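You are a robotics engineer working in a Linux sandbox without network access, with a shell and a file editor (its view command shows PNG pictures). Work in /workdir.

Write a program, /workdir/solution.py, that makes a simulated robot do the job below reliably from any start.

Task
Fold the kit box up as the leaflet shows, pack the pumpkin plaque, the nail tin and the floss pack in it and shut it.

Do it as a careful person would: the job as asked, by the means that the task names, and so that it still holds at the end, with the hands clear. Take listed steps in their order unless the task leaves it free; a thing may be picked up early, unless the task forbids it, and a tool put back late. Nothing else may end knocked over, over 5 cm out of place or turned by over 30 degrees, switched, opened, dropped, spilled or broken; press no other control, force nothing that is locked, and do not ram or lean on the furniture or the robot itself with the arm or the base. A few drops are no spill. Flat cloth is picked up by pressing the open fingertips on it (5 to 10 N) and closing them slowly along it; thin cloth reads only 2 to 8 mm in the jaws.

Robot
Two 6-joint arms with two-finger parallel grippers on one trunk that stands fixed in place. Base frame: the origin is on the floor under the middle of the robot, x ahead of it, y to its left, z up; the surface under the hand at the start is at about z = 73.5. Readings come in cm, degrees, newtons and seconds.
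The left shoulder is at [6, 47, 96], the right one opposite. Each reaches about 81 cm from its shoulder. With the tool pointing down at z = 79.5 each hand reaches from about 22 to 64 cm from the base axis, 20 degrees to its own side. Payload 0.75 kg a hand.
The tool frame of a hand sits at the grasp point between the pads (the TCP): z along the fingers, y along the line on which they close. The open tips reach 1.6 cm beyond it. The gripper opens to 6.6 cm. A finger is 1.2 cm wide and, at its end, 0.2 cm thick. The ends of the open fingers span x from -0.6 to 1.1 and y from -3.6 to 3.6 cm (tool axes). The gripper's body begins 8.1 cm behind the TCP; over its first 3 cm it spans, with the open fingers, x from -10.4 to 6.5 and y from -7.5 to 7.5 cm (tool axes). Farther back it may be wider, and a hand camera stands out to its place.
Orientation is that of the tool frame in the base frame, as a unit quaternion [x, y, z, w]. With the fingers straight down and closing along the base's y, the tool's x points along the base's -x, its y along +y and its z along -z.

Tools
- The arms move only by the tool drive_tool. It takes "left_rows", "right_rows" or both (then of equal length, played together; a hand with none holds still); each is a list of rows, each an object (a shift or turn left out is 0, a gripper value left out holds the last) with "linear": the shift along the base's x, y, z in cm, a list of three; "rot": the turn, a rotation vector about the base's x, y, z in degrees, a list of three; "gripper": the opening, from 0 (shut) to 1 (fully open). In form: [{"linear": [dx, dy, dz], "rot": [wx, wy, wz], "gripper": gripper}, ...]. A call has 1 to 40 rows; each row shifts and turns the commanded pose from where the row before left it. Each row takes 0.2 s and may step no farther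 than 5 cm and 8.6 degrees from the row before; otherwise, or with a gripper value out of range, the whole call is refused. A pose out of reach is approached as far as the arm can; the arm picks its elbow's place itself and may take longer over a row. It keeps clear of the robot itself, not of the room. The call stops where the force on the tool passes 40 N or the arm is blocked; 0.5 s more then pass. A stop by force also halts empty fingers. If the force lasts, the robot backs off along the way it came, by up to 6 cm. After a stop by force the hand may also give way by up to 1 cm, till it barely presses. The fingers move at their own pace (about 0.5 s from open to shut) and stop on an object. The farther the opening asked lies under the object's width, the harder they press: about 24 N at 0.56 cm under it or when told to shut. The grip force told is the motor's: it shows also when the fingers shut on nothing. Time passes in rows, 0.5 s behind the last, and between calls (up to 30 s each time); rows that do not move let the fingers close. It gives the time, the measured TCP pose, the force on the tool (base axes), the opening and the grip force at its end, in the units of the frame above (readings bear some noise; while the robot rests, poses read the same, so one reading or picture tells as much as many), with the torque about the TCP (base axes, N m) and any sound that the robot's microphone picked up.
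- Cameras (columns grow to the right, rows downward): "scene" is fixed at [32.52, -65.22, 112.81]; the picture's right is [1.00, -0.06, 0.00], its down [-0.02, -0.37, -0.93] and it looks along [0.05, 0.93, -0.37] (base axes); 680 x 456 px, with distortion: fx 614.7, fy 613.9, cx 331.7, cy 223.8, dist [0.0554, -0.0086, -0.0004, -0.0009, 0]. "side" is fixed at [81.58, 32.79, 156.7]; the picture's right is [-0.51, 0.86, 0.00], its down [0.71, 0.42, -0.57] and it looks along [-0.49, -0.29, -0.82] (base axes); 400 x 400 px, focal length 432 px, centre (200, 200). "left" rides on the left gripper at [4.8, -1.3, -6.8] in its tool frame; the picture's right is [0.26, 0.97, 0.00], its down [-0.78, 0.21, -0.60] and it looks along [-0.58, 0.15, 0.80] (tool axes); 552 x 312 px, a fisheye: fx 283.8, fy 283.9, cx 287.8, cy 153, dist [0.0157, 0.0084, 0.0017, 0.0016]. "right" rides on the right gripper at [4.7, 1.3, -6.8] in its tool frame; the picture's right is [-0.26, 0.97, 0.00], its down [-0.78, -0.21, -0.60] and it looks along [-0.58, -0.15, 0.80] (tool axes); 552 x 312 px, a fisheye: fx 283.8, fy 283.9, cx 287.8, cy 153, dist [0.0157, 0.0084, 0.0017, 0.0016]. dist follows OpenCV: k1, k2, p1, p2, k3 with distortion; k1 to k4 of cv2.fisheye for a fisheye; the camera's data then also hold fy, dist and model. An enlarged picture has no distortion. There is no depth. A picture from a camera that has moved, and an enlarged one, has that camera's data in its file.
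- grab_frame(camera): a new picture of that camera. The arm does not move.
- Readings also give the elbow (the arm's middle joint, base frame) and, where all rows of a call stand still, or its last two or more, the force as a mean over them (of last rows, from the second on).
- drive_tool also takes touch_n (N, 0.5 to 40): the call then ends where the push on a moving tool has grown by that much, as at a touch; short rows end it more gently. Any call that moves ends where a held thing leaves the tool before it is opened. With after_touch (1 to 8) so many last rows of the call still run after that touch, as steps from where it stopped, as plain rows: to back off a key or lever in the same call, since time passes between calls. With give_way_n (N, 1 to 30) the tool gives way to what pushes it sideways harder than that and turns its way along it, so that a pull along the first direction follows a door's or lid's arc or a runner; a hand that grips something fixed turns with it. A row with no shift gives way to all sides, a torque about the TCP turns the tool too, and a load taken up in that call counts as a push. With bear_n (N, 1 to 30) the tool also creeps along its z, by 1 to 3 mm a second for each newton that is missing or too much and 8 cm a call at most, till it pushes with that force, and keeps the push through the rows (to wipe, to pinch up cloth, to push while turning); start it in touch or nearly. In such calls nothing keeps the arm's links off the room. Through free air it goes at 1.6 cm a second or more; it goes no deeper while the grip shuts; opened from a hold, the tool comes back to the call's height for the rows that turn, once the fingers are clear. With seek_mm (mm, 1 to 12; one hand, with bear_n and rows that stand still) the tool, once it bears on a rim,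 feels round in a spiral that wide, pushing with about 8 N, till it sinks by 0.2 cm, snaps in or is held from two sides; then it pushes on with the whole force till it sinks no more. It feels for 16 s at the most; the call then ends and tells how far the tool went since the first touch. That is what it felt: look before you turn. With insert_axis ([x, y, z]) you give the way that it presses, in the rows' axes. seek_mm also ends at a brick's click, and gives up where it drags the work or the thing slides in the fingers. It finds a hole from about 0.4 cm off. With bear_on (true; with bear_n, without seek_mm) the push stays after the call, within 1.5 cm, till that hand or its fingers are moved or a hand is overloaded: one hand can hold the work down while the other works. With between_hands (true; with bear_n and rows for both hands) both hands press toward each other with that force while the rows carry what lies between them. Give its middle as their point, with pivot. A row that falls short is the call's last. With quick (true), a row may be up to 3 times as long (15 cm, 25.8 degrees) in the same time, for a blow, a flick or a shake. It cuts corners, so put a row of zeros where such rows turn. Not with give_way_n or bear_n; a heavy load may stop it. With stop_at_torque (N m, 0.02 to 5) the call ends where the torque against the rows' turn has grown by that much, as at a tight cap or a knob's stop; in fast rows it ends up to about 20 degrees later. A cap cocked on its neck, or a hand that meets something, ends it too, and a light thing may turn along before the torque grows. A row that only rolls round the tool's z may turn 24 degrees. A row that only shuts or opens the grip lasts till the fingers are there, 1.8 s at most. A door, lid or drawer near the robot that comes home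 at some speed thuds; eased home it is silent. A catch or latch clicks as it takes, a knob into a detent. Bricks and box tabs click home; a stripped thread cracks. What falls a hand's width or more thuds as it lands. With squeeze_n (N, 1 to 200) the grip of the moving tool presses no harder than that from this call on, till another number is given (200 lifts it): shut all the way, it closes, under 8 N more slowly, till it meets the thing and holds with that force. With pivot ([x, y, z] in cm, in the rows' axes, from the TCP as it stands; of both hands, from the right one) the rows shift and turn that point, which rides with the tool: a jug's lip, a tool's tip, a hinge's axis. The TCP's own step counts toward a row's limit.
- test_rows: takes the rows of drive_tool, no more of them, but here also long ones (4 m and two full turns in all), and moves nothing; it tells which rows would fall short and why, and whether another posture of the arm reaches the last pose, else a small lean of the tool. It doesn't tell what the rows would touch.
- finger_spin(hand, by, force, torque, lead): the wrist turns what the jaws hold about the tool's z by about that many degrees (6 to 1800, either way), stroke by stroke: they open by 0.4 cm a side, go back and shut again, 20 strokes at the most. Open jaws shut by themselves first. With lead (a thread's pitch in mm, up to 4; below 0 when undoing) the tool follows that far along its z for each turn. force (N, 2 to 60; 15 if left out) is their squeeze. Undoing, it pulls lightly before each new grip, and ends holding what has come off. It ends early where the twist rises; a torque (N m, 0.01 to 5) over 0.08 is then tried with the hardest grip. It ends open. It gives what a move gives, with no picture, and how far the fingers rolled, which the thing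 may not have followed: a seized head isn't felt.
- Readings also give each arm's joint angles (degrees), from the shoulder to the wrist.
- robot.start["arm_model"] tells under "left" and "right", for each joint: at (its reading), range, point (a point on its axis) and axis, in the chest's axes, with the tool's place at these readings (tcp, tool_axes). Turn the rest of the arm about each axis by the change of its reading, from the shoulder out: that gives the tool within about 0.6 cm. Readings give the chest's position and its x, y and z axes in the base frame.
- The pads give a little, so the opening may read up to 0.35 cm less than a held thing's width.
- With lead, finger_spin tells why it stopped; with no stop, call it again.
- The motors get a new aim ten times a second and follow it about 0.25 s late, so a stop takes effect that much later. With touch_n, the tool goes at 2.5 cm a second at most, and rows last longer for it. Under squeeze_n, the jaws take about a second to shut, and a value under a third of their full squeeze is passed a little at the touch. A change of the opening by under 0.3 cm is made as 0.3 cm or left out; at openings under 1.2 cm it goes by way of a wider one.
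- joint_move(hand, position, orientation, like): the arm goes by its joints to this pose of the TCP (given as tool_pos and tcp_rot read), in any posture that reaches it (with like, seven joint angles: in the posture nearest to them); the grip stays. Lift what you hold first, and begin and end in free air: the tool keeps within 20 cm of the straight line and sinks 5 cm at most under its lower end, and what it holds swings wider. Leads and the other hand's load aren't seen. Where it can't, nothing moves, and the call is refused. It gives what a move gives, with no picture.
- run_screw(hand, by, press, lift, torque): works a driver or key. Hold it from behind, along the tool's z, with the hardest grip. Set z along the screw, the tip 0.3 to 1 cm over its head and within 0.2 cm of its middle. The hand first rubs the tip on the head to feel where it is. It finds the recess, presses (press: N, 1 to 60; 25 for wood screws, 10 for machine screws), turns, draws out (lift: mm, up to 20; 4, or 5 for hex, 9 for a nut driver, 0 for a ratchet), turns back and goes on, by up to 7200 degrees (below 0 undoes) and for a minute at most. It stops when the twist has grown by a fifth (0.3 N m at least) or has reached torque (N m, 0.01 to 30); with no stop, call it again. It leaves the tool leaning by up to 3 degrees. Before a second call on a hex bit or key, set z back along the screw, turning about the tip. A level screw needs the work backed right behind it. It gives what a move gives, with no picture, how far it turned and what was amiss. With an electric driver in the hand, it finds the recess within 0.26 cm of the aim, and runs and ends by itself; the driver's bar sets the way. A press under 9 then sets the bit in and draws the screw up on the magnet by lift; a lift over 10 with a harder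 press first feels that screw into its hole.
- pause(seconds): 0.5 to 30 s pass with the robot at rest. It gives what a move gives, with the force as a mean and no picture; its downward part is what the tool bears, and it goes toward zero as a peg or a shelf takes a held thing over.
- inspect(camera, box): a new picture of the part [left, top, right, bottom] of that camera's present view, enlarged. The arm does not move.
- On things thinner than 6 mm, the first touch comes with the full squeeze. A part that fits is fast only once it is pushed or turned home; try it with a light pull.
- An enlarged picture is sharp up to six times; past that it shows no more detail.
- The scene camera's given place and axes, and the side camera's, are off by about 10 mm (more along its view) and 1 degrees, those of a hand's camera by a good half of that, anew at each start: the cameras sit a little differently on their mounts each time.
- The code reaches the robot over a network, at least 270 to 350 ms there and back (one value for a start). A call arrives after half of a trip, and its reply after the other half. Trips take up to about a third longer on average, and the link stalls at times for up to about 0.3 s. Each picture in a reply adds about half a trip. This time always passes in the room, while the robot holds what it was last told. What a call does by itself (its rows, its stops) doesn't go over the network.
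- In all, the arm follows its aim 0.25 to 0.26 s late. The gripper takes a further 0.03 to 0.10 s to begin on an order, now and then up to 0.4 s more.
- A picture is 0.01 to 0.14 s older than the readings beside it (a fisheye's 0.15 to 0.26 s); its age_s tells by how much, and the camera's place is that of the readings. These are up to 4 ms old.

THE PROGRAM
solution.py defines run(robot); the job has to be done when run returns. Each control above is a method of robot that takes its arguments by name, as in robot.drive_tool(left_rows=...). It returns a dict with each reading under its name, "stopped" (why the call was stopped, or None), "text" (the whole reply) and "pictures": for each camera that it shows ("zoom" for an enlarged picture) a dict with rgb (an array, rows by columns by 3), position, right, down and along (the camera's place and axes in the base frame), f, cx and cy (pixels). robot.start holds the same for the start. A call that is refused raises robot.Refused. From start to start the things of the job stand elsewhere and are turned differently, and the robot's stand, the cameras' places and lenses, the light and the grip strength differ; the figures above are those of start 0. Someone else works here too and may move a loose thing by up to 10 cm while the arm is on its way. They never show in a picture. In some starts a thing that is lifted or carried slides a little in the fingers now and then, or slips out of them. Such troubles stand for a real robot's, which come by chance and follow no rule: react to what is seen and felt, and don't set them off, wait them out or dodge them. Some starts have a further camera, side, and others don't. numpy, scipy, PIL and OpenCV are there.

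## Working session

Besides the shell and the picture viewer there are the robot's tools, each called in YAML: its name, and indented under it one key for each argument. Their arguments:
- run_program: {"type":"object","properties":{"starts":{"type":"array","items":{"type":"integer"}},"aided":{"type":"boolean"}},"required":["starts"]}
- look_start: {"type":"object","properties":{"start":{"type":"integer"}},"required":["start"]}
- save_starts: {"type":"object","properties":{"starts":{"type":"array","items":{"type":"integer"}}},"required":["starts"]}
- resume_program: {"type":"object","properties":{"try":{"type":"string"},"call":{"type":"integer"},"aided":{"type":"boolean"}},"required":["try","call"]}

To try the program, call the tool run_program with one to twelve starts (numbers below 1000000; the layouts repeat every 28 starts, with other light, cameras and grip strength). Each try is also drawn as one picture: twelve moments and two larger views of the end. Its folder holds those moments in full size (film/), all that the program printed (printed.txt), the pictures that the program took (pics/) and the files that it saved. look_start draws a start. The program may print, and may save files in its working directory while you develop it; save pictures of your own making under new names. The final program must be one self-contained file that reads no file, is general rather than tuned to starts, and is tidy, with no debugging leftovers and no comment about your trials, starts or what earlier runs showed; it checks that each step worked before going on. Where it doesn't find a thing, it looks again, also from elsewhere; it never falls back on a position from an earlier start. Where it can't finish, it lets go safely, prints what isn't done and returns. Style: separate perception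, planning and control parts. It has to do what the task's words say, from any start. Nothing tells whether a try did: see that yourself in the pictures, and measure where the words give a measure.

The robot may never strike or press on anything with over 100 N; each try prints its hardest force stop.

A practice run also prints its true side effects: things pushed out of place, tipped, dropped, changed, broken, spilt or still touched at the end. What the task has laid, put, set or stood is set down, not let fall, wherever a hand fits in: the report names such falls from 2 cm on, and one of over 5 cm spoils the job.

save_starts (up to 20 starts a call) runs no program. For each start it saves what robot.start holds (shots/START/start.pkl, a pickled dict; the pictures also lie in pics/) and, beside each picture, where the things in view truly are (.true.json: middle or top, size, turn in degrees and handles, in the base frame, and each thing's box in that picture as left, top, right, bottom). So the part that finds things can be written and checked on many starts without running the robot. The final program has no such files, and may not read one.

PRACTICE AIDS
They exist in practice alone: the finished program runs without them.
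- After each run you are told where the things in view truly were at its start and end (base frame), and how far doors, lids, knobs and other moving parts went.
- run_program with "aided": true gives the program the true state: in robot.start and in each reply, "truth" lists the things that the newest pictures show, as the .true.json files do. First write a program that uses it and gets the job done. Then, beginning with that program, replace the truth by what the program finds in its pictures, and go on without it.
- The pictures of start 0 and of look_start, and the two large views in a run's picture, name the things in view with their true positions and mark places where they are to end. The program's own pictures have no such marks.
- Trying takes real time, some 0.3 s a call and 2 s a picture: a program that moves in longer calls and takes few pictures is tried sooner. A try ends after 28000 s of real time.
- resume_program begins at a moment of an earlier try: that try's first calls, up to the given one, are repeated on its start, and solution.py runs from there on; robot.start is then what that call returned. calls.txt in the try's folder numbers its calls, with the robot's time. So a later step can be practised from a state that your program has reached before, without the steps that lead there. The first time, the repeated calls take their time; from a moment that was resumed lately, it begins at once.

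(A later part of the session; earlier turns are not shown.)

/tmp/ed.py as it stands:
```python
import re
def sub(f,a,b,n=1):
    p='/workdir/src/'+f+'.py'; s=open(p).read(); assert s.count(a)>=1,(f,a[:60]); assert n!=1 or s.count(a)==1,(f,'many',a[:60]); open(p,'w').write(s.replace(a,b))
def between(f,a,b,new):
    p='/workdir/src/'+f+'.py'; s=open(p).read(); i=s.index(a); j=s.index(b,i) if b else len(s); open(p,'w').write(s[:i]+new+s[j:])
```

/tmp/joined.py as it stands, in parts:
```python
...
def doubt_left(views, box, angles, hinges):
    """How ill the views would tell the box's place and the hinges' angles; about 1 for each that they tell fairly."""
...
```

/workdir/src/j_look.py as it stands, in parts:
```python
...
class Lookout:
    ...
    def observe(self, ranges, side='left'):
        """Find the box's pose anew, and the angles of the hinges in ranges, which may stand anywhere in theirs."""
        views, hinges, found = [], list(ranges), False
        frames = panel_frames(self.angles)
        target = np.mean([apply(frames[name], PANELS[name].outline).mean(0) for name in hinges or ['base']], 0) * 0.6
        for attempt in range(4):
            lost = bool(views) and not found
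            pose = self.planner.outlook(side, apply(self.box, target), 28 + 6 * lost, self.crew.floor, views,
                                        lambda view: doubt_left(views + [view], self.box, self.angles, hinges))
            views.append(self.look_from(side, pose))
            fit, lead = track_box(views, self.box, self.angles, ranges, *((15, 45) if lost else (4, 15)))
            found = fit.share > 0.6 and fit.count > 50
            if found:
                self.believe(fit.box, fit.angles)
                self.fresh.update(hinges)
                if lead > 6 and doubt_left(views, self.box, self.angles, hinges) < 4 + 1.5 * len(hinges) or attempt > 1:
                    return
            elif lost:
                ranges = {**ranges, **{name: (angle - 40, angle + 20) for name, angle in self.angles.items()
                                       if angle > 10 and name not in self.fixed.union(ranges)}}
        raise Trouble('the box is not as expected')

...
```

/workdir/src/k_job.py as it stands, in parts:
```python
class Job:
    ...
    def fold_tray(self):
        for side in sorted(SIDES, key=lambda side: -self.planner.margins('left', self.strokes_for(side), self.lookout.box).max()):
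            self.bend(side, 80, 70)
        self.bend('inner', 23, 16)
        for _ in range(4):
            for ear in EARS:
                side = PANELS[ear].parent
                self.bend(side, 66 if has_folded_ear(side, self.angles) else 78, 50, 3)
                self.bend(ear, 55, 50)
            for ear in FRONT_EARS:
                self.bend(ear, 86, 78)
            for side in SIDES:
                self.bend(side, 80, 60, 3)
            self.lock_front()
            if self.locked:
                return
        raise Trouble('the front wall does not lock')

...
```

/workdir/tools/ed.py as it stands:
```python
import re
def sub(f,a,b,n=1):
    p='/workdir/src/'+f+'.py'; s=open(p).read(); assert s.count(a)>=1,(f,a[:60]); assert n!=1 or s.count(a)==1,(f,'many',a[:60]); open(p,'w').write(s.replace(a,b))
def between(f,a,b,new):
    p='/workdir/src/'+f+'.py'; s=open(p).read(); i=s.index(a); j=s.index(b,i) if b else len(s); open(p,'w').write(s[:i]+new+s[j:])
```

View /workdir/pics/m.png

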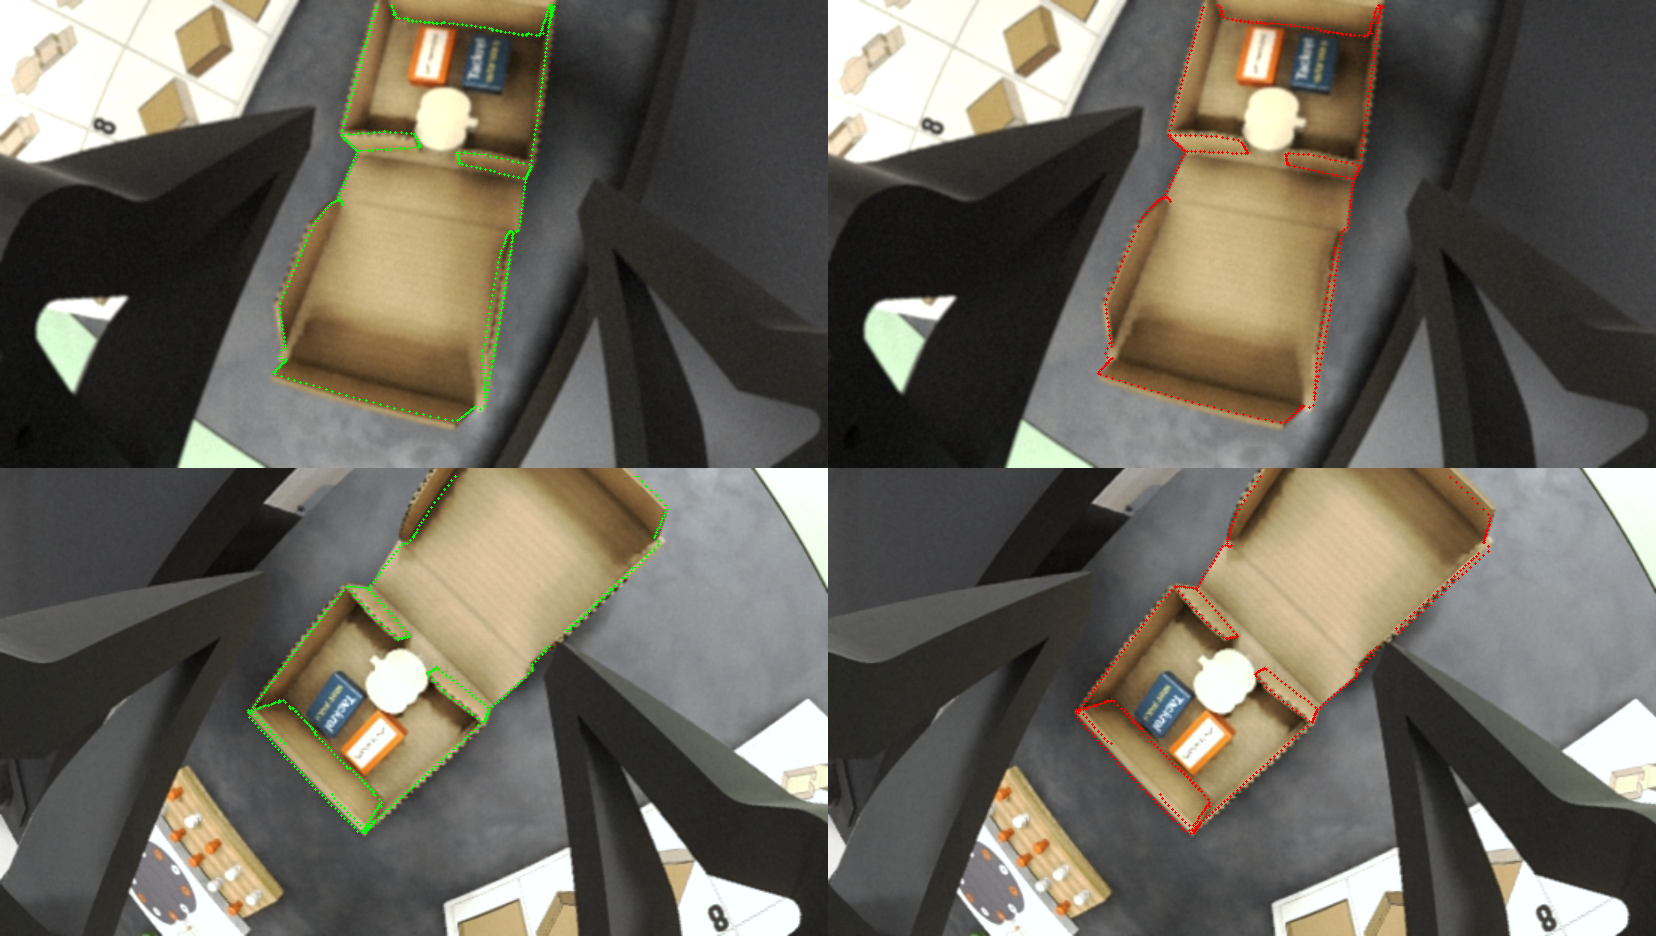

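```bash
cd /workdir && cat > /tmp/ed2.py <<'EOF'
from ed import *
sub('j_look', '''                if lead > 6 and doubt_left(views, self.box, self.angles, hinges) < 4 + 1.5 * len(hinges) or attempt > 1:
                    return
''', '''                sure = lead > 6 and doubt_left(views, self.box, self.angles, hinges) < 4 + 1.5 * len(hinges)
                if len(views) >= (1 + ('lid' in hinges) if sure else 3):
                    return
''')
sub('j_look', '''        """Find the box's pose anew, and the angles of the hinges in ranges, which may stand anywhere in theirs."""
''', '''        """Find the box's pose anew, and the angles of the hinges in ranges, which may stand anywhere in theirs.

        It takes two views to tell the lid's angle from the back wall's.
        """
''')
sub('j_look', '        for attempt in range(4):\n', '        for _ in range(4):\n')
EOF
PYTHONPATH=tools python3 /tmp/ed2.py && cat src/c_view.py src/d_h_room.py src/d_items.py src/e_calib.py; awk 'length>120{print FILENAME": "FNR": "length}' src/*.py | wc -l;  awk 'length>125{print FILENAME": "FNR": "length}' src/*.py
```

```text
# ================================================================ perception
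MAT_GREY = 90.0


class View:
    """A hand camera's picture. told is the camera's pose as the robot tells it, camera the best guess of it."""

    def __init__(self, picture, opening=OPEN):
        self.rgb, self.opening = np.asarray(picture['rgb'], np.float32), opening
        self.told = frame(np.column_stack([picture[k] for k in ('right', 'down', 'along')]), picture['position'])
        self.camera = self.told
        self.focal = np.array([picture['f'], picture.get('fy', picture['f'])])
        self.centre = np.array([picture['cx'], picture['cy']])
        self.terms = np.r_[np.array(picture['dist'], float)[3::-1], 1]
        self.size = np.array(self.rgb.shape[1::-1])
        self.fingers = self.hidden = np.zeros(self.rgb.shape[:2], bool)

    def seen_from(self, camera):
        """A view that stands for the same camera at another pose."""
        view = copy.copy(self)
        view.camera, view.hidden = camera, self.fingers
        return view

    def pixels(self, points):
        """Where the fisheye shows these points (camera coordinates)."""
        x, y, z = np.moveaxis(points, -1, 0)
        r = np.hypot(x, y) + 1e-9
        t = np.minimum(np.arctan2(r, z), 1.5)
        return points[..., :2] * (t * np.polyval(self.terms, t * t) / r)[..., None] * self.focal + self.centre

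    def sees(self, pixels, margin=3):
        inside = np.all((pixels >= margin) & (pixels <= self.size - 1 - margin), -1)
        u, v = np.moveaxis(np.clip(pixels, 0, self.size - 1).round().astype(int), -1, 0)
        return inside & ~self.hidden[v, u]

    def sample(self, pixels):
        if pixels.size == 0:
            return np.zeros(pixels.shape[:-1] + (3,), np.float32)
        return cv2.remap(self.rgb, pixels.astype(np.float32), None, cv2.INTER_LINEAR, borderMode=cv2.BORDER_REPLICATE)

    def points_at(self, height):
        """For each pixel, the point of this height that it looks at; far off where it looks upward."""
        plane = (grid(*map(np.arange, self.size)).transpose(1, 0, 2) - self.centre) / self.focal
        t = np.linspace(0, 1.5, 100)
        t = np.interp(norm(plane, axis=-1, keepdims=True), t * np.polyval(self.terms, t * t), t)
        rays = np.dstack([unit(plane) * np.sin(t), np.cos(t)]) @ self.camera[:3, :3].T
        return self.camera[:3, 3] + rays * (self.camera[2, 3] - height) / np.maximum(-rays[..., 2:], 0.01)

    def hide_fingers(self, lens, opening, margin):
        mask = np.zeros(self.rgb.shape[:2], np.uint8)
        for sign in (-1, 1):
            hull = cv2.convexHull(self.pixels(apply(inv(lens), finger_hull(sign, opening))).round().astype(np.int32))
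            cv2.fillPoly(mask, [hull], 1)
            cv2.polylines(mask, [hull], True, 1, 2 * margin)
        self.fingers = self.hidden = mask > 0

    def hide_beam(self):
        behind = np.minimum(self.points_at(BEAM_TOP)[..., 0], self.points_at(BEAM_BOTTOM)[..., 0]) < BEAM_EDGE + 0.5
        self.hidden = self.fingers | behind

    def balance(self):
        """Take the light's colour and strength out, so that the dark mat shows as MAT_GREY."""
        shown = self.rgb[~self.hidden]
        grey = shown[(shown.max(1) < 140) & (np.ptp(shown, axis=1) < 0.28 * shown.max(1))]
        if len(grey) > 2000:
            self.rgb = self.rgb * (MAT_GREY / np.median(grey, 0))


class Chart:
    """A square grid on a level plane, round the origin of a frame. A picture shows on it as if all lay flat."""

    def __init__(self, pose, half, cell):
        self.pose, self.half, self.cell = pose, half, cell
        self.ticks = np.arange(-half, half + cell / 2, cell)

    def colours(self, view):
        points = grid(self.ticks, self.ticks, [0])[:, :, 0]
        pixels = view.pixels(apply(inv(view.camera) @ self.pose, points))
        return view.sample(pixels), view.sees(pixels)

    def cells(self, view, points):
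        """The grid coordinates at which the view shows these points (in the chart's frame)."""
        eye = apply(inv(self.pose), view.camera[:3, 3])
        scale = eye[2] / np.maximum(eye[2] - points[..., 2:], 0.1 * eye[2])
        return (eye[:2] + (points[..., :2] - eye[:2]) * scale + self.half) / self.cell

    def shadow(self, view, polygons):
        """The cells in which the view shows these polygons."""
        mask = np.zeros((len(self.ticks),) * 2, np.uint8)
        for polygon in polygons:
            cv2.fillPoly(mask, [(16 * self.cells(view, polygon)[:, ::-1]).round().astype(np.int32)], 1, shift=4)
        return mask.astype(np.float32)


def best_match(views, pose, polygons, votes_for, half, cell, reach, yaws, pull=0.0, ring=0.0):
    """The pose near the given one at which the polygons cover most votes in the views; also those votes, in cm^2.

    Votes in a ring round the polygons count against a pose, and pull draws the match toward the given pose.
    """
    wide, narrow = Chart(pose, half + reach, cell), Chart(pose, half, cell)
    votes = [np.float32(seen * votes_for(rgb)) for rgb, seen in map(wide.colours, views)]
    shifts = grid(*[np.arange(-reach, reach + cell / 2, cell)] * 2, [0])[:, :, 0]
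    disc = cv2.getStructuringElement(cv2.MORPH_ELLIPSE, (2 * round(ring / cell) + 1,) * 2)
    best = (-np.inf, pose)
    for yaw in yaws:
        shadows = [narrow.shadow(view, [polygon @ turn(Z, yaw).T for polygon in polygons]) for view in views]
        score = sum(cv2.matchTemplate(vote, 2 * shadow - cv2.dilate(shadow, disc), cv2.TM_CCORR)
                    for vote, shadow in zip(votes, shadows))
        score = score * cell ** 2 - pull * (norm(shifts, axis=-1) + abs(yaw) / 5)
        at = np.unravel_index(score.argmax(), score.shape)
        best = max(best, (score[at], pose @ frame(turn(Z, yaw), shifts[at])), key=lambda match: match[0])
    return best[1], best[0]


def warmth(rgb):
    """About 0 for grey, white and green, 0.1 to 0.25 for the card, more for orange."""
    return (rgb[..., 0] - rgb[..., 2]) / (rgb.sum(-1) + 40)


def is_card(rgb):
    return (warmth(rgb) > 0.06) & (rgb[..., 0] > 1.02 * rgb[..., 1]) & (rgb[..., 0] < 1.7 * rgb[..., 1])


def card_votes(rgb):
    return 2.0 * is_card(rgb) - 1


# ---------------------------------------------------------------- what else stands on the table
TALLEST, LOW = 27.0, 5.0
LEAFLET_WIDTH, LEAFLET_LEAN = 40.0, 23.0


def is_mat(rgb, brightest=1.35):
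    """The dark grey mat, or the green one beside it."""
    grey = (rgb.mean(-1) < brightest * MAT_GREY) & (np.ptp(rgb, axis=-1) < 0.2 * rgb.mean(-1))
    return grey | (rgb.mean(-1) > 0.8 * MAT_GREY) & (rgb[..., 1] > 1.06 * rgb[..., ::2].max(-1))


def is_pale(rgb):
    red, green = rgb[..., 0], rgb[..., 1]
    return (rgb.min(-1) > 1.5 * MAT_GREY) & (green > 0.9 * red) & (green < 1.1 * red)


def large_parts(mask, least):
    """The numbered regions of a mask; those of fewer pixels are left out."""
    labels, _ = ndimage.label(mask)
    return labels * (np.bincount(labels.ravel()) > least)[labels]


def sheets_in(view):
    """Where a view shows large pale things such as the leaflet; nothing else on the table stands tall."""
    labels, mask = large_parts(is_pale(view.rgb) & ~is_card(view.rgb), 500), np.zeros(view.hidden.shape, np.uint8)
    for label in np.unique(labels)[1:]:
        cv2.fillPoly(mask, [cv2.convexHull(np.argwhere(labels == label)[:, ::-1].astype(np.int32))], 1)
    return cv2.dilate(cv2.morphologyEx(mask, cv2.MORPH_CLOSE, np.ones((31, 31))), np.ones((7, 7))) > 0


def with_leaning_leaflet(heights):
    """The heights, less the air over the leaflet, which leans back from the longest straight edge of what is tall."""
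    places, tall = grid(*Room.ticks()[:2]), heights > LOW
    edge = places[tall & ndimage.binary_dilation(heights == 0) & np.all(places > (BEAM_EDGE + 4, -15), -1)]
    offsets, lines = np.arange(30, 80, 0.25), []
    for axes in turn(Z, np.arange(-40, 90, 1.0))[:, :2, :2]:
        behind, along = (edge @ axes).T
        offset = offsets[np.sum(np.abs(behind[:, None] - offsets) < 0.6, 0).argmax()]
        foot = np.sort(np.r_[along[np.abs(behind - offset) < 0.6], np.inf])
        lines.append((max(np.split(foot, np.flatnonzero(np.diff(foot) > 5) + 1), key=len), axes, offset))
    foot, axes, offset = max(lines, key=lambda line: len(line[0]))
    if len(foot) * Room.CELL < 15:
        return heights
    behind, along = np.moveaxis(places @ axes - (offset, 0), -1, 0)
    over = np.abs(along - (foot[0] + foot[-1]) / 2) < max(LEAFLET_WIDTH - np.ptp(foot) / 2, np.ptp(foot) / 2) + 5
    return np.where(over, np.minimum(heights, np.maximum(behind / np.tan(np.radians(LEAFLET_LEAN)), LOW)), heights)


class Room:
    """Heights of the obstacles over the table, and distances from them. What has not been seen counts as tall."""
    CELL, CORNER, SHAPE = 0.5, np.array([0, -50, TABLE]), (160, 240, 64)

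    def __init__(self, heights=TALLEST):
        self.heights = np.broadcast_to(heights, self.SHAPE[:2])
        x, _, z = np.ix_(*self.ticks())
        solid = np.where(x > BEAM_EDGE + 3, z - TABLE < self.heights[..., None],
                         (x <= BEAM_EDGE) & (z >= BEAM_BOTTOM) & (z <= BEAM_TOP))
        self.field = self.CELL * (ndimage.distance_transform_edt(~solid) - ndimage.distance_transform_edt(solid))

    @classmethod
    def ticks(cls):
        return [start + cls.CELL * np.arange(count) for start, count in zip(cls.CORNER, cls.SHAPE)]

    @classmethod
    def heights_from(cls, view, known):
        """How high things may be, as the view shows the mat behind them; known are polygons that count as mat."""
        bare = cv2.morphologyEx(np.uint8(is_mat(cv2.blur(view.rgb, (3, 3)), 1.7)), cv2.MORPH_OPEN, np.ones((7, 7)))
        for polygon in known:
            corners = view.pixels(apply(inv(view.camera), np.linspace(polygon, np.roll(polygon, -1, 0), 6, axis=1)))
            corners = [corners.reshape(-1, 2).round().astype(np.int32)]
            cv2.polylines(cv2.fillPoly(bare, corners, 1), corners, True, 1, 9)
        bare = cv2.morphologyEx(bare, cv2.MORPH_CLOSE, np.ones((7, 7)))
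        bare, low = (large_parts(mask & ~view.hidden, 3000) > 0 for mask in (bare > 0, ~sheets_in(view)))
        levels = np.array([0, 1, 2, 3, 4, 5, 6, 8, 10, 13, 16, 20])
        pixels = view.pixels(apply(inv(view.camera), grid(*cls.ticks()[:2], TABLE + levels)))
        u, v = np.moveaxis(np.clip(pixels, 0, view.size - 1).round().astype(int), -1, 0)
        return np.where(view.sees(pixels) & (bare[v, u] | low[v, u] & (levels >= LOW)), levels, TALLEST).min(-1)

    def distance(self, points):
        cells = np.clip((points - self.CORNER) / self.CELL, 0, np.array(self.SHAPE) - 1).round().astype(int)
        return self.field[tuple(np.moveaxis(cells, -1, 0))]


# ---------------------------------------------------------------- the things to be packed
# An item's frame lies in its top face, with y across its narrow way.
ITEM_HEIGHT, ITEM_RADIUS = 1.6, 3.4
ITEM_TOP = TABLE + ITEM_HEIGHT


def is_ivory(rgb):
    red, green, blue = np.moveaxis(rgb, -1, 0)
    return is_pale(rgb) | (red > 1.1 * MAT_GREY) & (green > 0.9 * red) & (blue > 0.72 * red) & (blue < 0.9 * red)


def is_blue(rgb):
    return (rgb[..., 2] > 1.3 * rgb[..., 0] + 5) & (rgb[..., 1] > rgb[..., 0])


def is_orange(rgb):
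    red, green, blue = np.moveaxis(rgb, -1, 0)
    return (red > 1.42 * green) & (red > 2.3 * blue) & (green > 1.1 * blue) & (red > 1.1 * MAT_GREY)


class Item:
    """An upright prism, known by its colour; slot is its place (x, y, yaw) in the box, grips the yaws of a hand on it."""

    def __init__(self, name, half_outline, colour, slot, grips=(0, 90)):
        self.name, self.colour, self.slot = name, colour, lying(slot, HALF_CARD + ITEM_HEIGHT)
        self.grips = np.add.outer((0, 180), grips).ravel()
        self.top = np.array([(x, y, 0) for x, y in mirrored(half_outline)])
        self.half = np.abs(self.top).max(0) + ITEM_HEIGHT * Z
        edges = zip(self.top, np.roll(self.top, -1, 0))
        self.faces = [self.top] + [np.array([a, b, b - ITEM_HEIGHT * Z, a - ITEM_HEIGHT * Z]) for a, b in edges]

    def votes(self, rgb):
        rivals = (is_blue(rgb) | is_orange(rgb)) & ~self.colour(rgb)
        return self.colour(rgb) - 0.6 * is_mat(rgb) - 1.0 * rivals

    def shown(self, view, pose):
        """The share of it that has its colour in the view if it stands at this pose, less that share round it."""
        chart = Chart(pose, 7, 0.2)
        (rgb, seen), shadow = chart.colours(view), chart.shadow(view, self.faces)
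        ring = cv2.dilate(shadow, np.ones((13, 13))) - cv2.dilate(shadow, np.ones((5, 5)))
        return np.sum(seen * self.colour(rgb) * (shadow / shadow.sum() - 2 * ring / (np.sum(ring * seen) + 1)))

    def find(self, views, near, reach):
        """Its pose within reach of a point at its top's height; None if no view shows it."""
        pose, _ = best_match(views, frame(origin=near), [self.top], self.votes, 5, 0.5, reach, range(0, 180, 15), ring=1)
        views = [view for view in views if self.shown(view, pose) > 0.15]
        if not views:
            return None
        for cell, reach, yaws in ((0.2, 2.4, range(0, 360, 10)), (0.1, 0.4, range(-8, 9, 2))):
            pose, _ = best_match(views, pose, self.faces, self.votes, 6, cell, reach, yaws, 0.01)
        return pose if max(self.shown(view, pose) for view in views) > 0.22 else None


ITEMS = [Item('pumpkin plaque', [(0.9, -2.65), (2.2, -2.1), (2.85, -0.9), (2.85, 0.2), (2.2, 1.35), (1.2, 1.8), (0.45, 1.7),
                                 (0.4, 2.65)], is_ivory, (0, 3.3, 90), (0, 60, 90, 120)),
         Item('nail tin', [(2.8, -1.9), (2.8, 1.9)], is_blue, (-2.55, -2.7, 90)),
         Item('floss pack', [(2.9, -1.7), (2.9, 1.7)], is_orange, (2.65, -2.7, 90))]


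# ---------------------------------------------------------------- the errors of an arm and its camera
Sighting = namedtuple('Sighting', 'q box weight')


class Calibration:
    """Errors of the joints' readings (6), the camera's mount (6), the arm's height (1) and its sag (2).

    The anchor ties the arm's frame to that of the other arm.
    """
    SPREAD = np.array([0.01, 1, 1, 2.5, 2, 2] + [0.7] * 3 + [0.6] * 3 + [0.2, 0.4, 0.4])

    def __init__(self, side, told_lens, errors=np.zeros(15), anchor=np.eye(4)):
        self.side, self.told_lens, self.errors, self.anchor = side, told_lens, errors, anchor
        self.lens, self.stand = told_lens @ twist(errors[6:12]), anchor @ frame(origin=errors[12] * Z)

    def anchored(self, shift):
        return Calibration(self.side, self.told_lens, self.errors, shift @ self.anchor)

    def offsets(self, q):
        return self.errors[:6] + sag(q, *self.errors[13:])

    def hand(self, q):
        """The hand's true pose at these readings."""
        return self.stand @ links(self.side, q + self.offsets(q))[2]

    def readings(self, hand):
        q = joint_angles(self.side, inv(self.stand) @ hand)
        return q - self.offsets(q)

    def joints_of(self, view):
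        return joint_angles(self.side, view.told @ inv(self.told_lens))

    def place_camera(self, view, margin=5):
        """Give the view its camera's true pose, and hide the robot in it."""
        view.camera = self.hand(self.joints_of(view)) @ self.lens
        view.hide_fingers(self.lens, view.opening, margin)
        view.hide_beam()
        return view

    def sighting(self, view, fit):
        """The blank's pose in the camera's frame, with a matrix that weighs the errors of the camera's pose."""
        box = inv(view.camera) @ fit.box
        carry = np.stack([untwist(box @ twist(1e-4 * e) @ inv(box)) for e in np.eye(6)], 1) * 1e4
        covariance = carry @ fit.covariance[:6, :6] @ carry.T + np.diag([0.06] * 3 + [0.12] * 3) ** 2
        return Sighting(self.joints_of(view), box, np.linalg.cholesky(inv(covariance)).T)

    def finger_pixels(self, view):
        points, ways = finger_outline()
        pixels, ahead = (view.pixels(apply(inv(self.lens), p)) for p in (points, points + 0.01 * ways))
        return pixels, unit(ahead - pixels) @ [[0, -1], [1, 0]]

    def finger_edges(self, view, reach):
        """Where the picture goes from dark finger to bright ground near each point of the outline."""
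        pixels, across = self.finger_pixels(view)
        steps = np.arange(-reach, reach + 0.1, 0.25)
        brightness = view.sample(pixels[:, None] + across[:, None] * steps[:, None]).mean(-1)
        return pixels + across * steps[ndimage.gaussian_filter1d(brightness, 3, order=1).argmax(1)][:, None]

    def refined(self, sightings, box, fingers=None):
        """The calibration and the blank's pose that explain the sightings, and each sighting's misfit.

        fingers is a view of the open fingers against a bright ground.
        """
        def unpack(x):
            return Calibration(self.side, self.told_lens, x[:15], self.anchor), box @ lying(x[15:], 0)

        def misses(x, edges):
            trial, pose = unpack(x)
            cameras = trial.hand(np.array([s.q for s in sightings])) @ trial.lens
            parts = [s.weight @ untwist(inv(camera) @ pose @ inv(s.box)) for s, camera in zip(sightings, cameras)]
            if edges is not None:
                pixels, across = trial.finger_pixels(fingers)
                parts.append(np.sum((pixels - edges) * across, 1) / 0.7)
            return np.concatenate(parts + [x / np.r_[self.SPREAD, 5, 5, 10]])

        x = np.r_[self.errors, 0, 0, 0]
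        for reach in (None, None, None) if fingers is None else (None, 14, 14, 10, 6, 4, 3):
            edges = reach and unpack(x)[0].finger_edges(fingers, reach)
            miss, step = misses(x, edges), 0 * x
            jacobian = np.stack([misses(x + 1e-4 * e, edges) - miss for e in np.eye(18)], 1) * 1e4
            for scale in (np.inf, 8, 4, 3, 2):
                weight = 1 / (1 + ((miss + jacobian @ step) / scale) ** 2)
                weight[-18:] = 1
                step = -np.linalg.solve(jacobian.T @ (jacobian * weight[:, None]), jacobian.T @ (weight * miss))
            x = x + step
        return *unpack(x), norm(misses(x, None)[:-18].reshape(-1, 6), axis=1)
29
src/d_fit.py: 38: 128
src/f_strokes2.py: 17: 127
src/g_plan.py: 115: 127
src/g_plan.py: 181: 129
src/k_job.py: 34: 131
src/k_job.py: 149: 130
src/k_job.py: 187: 130
```

```bash
cd /workdir && OMP_NUM_THREADS=1 tools/py tools/dry.py 13 15 6 37 30 19 2>&1 | sed -E 's/.*(FRONT)/\1/' | cut -c1-420
```

```text
FRONT 1.1 1.5 [41,5,9]l3.6 [44,5,33]l3.6 [45,7,25]l4.5 L0.9>[48 26] L2.5>[35 14] R0.9>[32 -4] [36,11,25]l4.5 L2.0>[36 16] R1.7>[42  4] L2.5>[41 18] [38,19,25]l3.7 LID 1.8 3.0 [36,5,1]l3.7 LID 0.5 3.3 [36,3,9] 74
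FRONT 0.3 1.5 [35,11,6]l3.0 [35,-1,-10]l3.0 [41,5,30]l3.0 [35,-1,-10]l3.0 [42,5,30]l2.9 [35,3,-2]l1.6 L1.9>[52 14] L2.5>[33  6] L2.2>[32 -1] L0.9>[37  1] [33,3,14]l1.5 LID 1.4 1.8 LID 1.0 1.8 [33,3,-2] 104
FRONT 3.3 2.2 [37,21,0]l4.6 [42,13,32]l3.0 [48,7,32]l3.0 R1.8>[36  2] [46,15,24]l5.8 L2.5>[45 26] R2.5>[30 -4] L2.5>[45 19] R2.2>[34 -2] L2.5>[50 22] [46,23,24]l6.7 LID 4.4 3.5 LID 5.2 3.5 [42,13,0] 50
FRONT 2.9 2.5 [37,13,-2]l3.9 [36,1,-18]l3.8 [42,5,30]l4.3 [43,7,14]l5.3 L-0.2>[32 -2] L2.4>[37 18] R2.3>[34 -2] L2.5>[36 12] R2.2>[34 -2] L2.5>[41 13] LID 2.2 2.3 LID 2.2 2.3 [37,15,14] 35
FRONT 2.8 3.7 [44,9,4]l1.0 R2.3>[30 -4] L2.5>[43  6] [45,3,36]l1.0 R2.4>[30 -4] L2.5>[38 10] R1.2>[30 -4] L2.5>[43 11] [39,13,20]l7.0 LID 3.8 3.7 LID 3.7 3.7 [41,13,4] 47
FRONT 3.3 1.7 [37,21,0]l2.9 [35,9,24]l2.5 [31,5,-24]l2.3 [29,-1,0]l2.3 [31,5,-24]l1.8 [37,7,24]l3.0 [35,13,-16]l2.0 R2.0>[32 -2] L2.5>[33 20] L2.0>[27 16] R2.4>[36  0] [31,17,-32]l7.8 L2.5>[36 18] [34,21,-16]l1.5 LID 3.9 3.6 LID 3.5 3.6 [35,17,8] 136
```

```bash
cd /workdir && awk 'length>120{print FILENAME":"FNR":"$0}' src/*.py; python3 -m pyflakes --version; python3 -m pycodestyle --version
```

```text
src/b_model.py:62:SLOTS = [Panel('base', (0, 0), (1, 0), np.multiply([(2.36, -7.23), (6.04, -7.23), (6.04, -6.77), (2.36, -6.77)], (s, 1)))
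src/b_robot.py:79:                            (-9.4, 1.1, -12.1, 3.2), (-6.0, 0, -13.0, 3.0), (4.6, 1.1, -9.4, 2.4), (2.9, 0, -13.2, 3.4)])
src/b_robot.py:83:    """How far the arm is from its joints' ends, its singular poses and the room it keeps round the robot; about in cm."""
src/d_fit.py:38:        hits, beside = np.split(first_hits(eye, np.vstack([points[shown], (points + 0.2 * outward)[shown]]), self.frames), 2, 1)
src/d_fit.py:53:        inward = np.maximum(slope[..., 0], slope[..., 0] - slope[..., 2]) / (inner[..., 0] + 30) * (warmth(inner) > 0.035)
src/d_items.py:24:    """An upright prism, known by its colour; slot is its place (x, y, yaw) in the box, grips the yaws of a hand on it."""
src/d_items.py:47:        pose, _ = best_match(views, frame(origin=near), [self.top], self.votes, 5, 0.5, reach, range(0, 180, 15), ring=1)
src/d_items.py:56:ITEMS = [Item('pumpkin plaque', [(0.9, -2.65), (2.2, -2.1), (2.85, -0.9), (2.85, 0.2), (2.2, 1.35), (1.2, 1.8), (0.45, 1.7),
src/f_strokes.py:142:        entry = [self.step(anchor - clearance, start - clearance, lean, 0, ABOVE), self.step(anchor, start, lean, 0, HOVER)]
src/f_strokes2.py:17:    return Stroke('pin', [fork(22, 8, ABOVE), fork(22, 8, 1.8)], [fork(22, 8, 0.4, 0, 22)], [fork(22, 8, 0.4), fork(22, 8, 4)])
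src/f_strokes2.py:47:        work += [fingertip(flip, *state) for state in ((-52, -0.4, 5.6, 2), (-57, 0.3, 6.3, 2, 2), (-60, 1.2, 6.2, 3, 6))]
src/f_strokes2.py:61:                                           (2.05, 1.95, -6, 3), (1.6, 1.8, -6, 3), (1.25, 1.7, -6, 2), (1.1, 1.7, -8, 2),
src/f_strokes2.py:173:    after = tips((-55, 0, 6.6), (-55, -1, 8), (-50, 1.6, 9), (-50, 1.7, 7), (-50, 1.7, 5.5, 0, 5), (-50, 1.7, 5.3, 0, 12))
src/g_plan.py:75:                return q - np.degrees(rise / norm((poses[:, :3, 3] - shoulder(side))[:, :2], axis=1)[:, None]) * np.eye(6)[1]
src/g_plan.py:79:        for height, by_shoulder in itertools.product(np.linspace(floor, max(floor, TABLE + TALLEST + 2), 4), (False, True)):
src/g_plan.py:115:                                    self.distance(apply(boxes, stroke.sweep)).min(-1, initial=9) + 0.4) for stroke in strokes])
src/g_plan.py:128:            margins += [block_distance(*bulk_of(boxes), pose[:3, 3]) - demands.berth + 2 for pose in self.items.values()]
src/g_plan.py:145:        worth = np.minimum(fitness, 2.2) + 0.1 * np.minimum(fitness, 6) + 0.5 * np.clip(self.fitness(boxes, wishes), -3, 2)
src/g_plan.py:179:        return [Haul(np.minimum(self.grasp_margin(side, grasp, poses, blocks), self.grasp_margin(side, grasp, goal, [])),
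src/g_plan.py:181:                for side in SIGN for grasp in grasps(item, (0, 180), [0]) for goal in box @ item.slot @ frame(turn(Z, [0, 180]))]
src/g_plan.py:206:        return direct if direct.margin > 0.2 or inside else max(direct, self.relay(item, box), key=lambda haul: haul.margin)
src/i_crew.py:178:        """Take an item from its pose to the haul's goal; gives whether it got there. One found on its edge is laid flat."""
src/j_look.py:112:        haunts = sorted(([x, y, ITEM_TOP] for x, y in self.HAUNTS), key=lambda point: norm(np.subtract(point, points[0])))
src/j_look.py:117:            if pose is not None and (norm(pose[:3, 3] - near) < 6 or (pose := self.spot(item, pose[:3, 3])[0]) is not None):
src/k_job.py:34:        return {name: (max(self.angles[name] - below, -45 if name in EARS else -10), self.angles[name] + above) for name in hinges}
src/k_job.py:90:        return [folding_stroke(hinge, {**self.angles, **angles}, flip, ITEM_HEIGHT * bool(self.packed)) for flip in FLIPS]
src/k_job.py:149:        for side in sorted(SIDES, key=lambda side: -self.planner.margins('left', self.strokes_for(side), self.lookout.box).max()):
src/k_job.py:187:                self.make_room([('left', setting_down(item))], wishes=[('left', setting_down(other)) for other in ITEMS], berth=8)
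src/k_job.py:262:                                                           if item not in self.packed] + ['shutting it'] * (not self.shut))
python3.13: No module named pyflakes
python3.13: No module named pycodestyle
```

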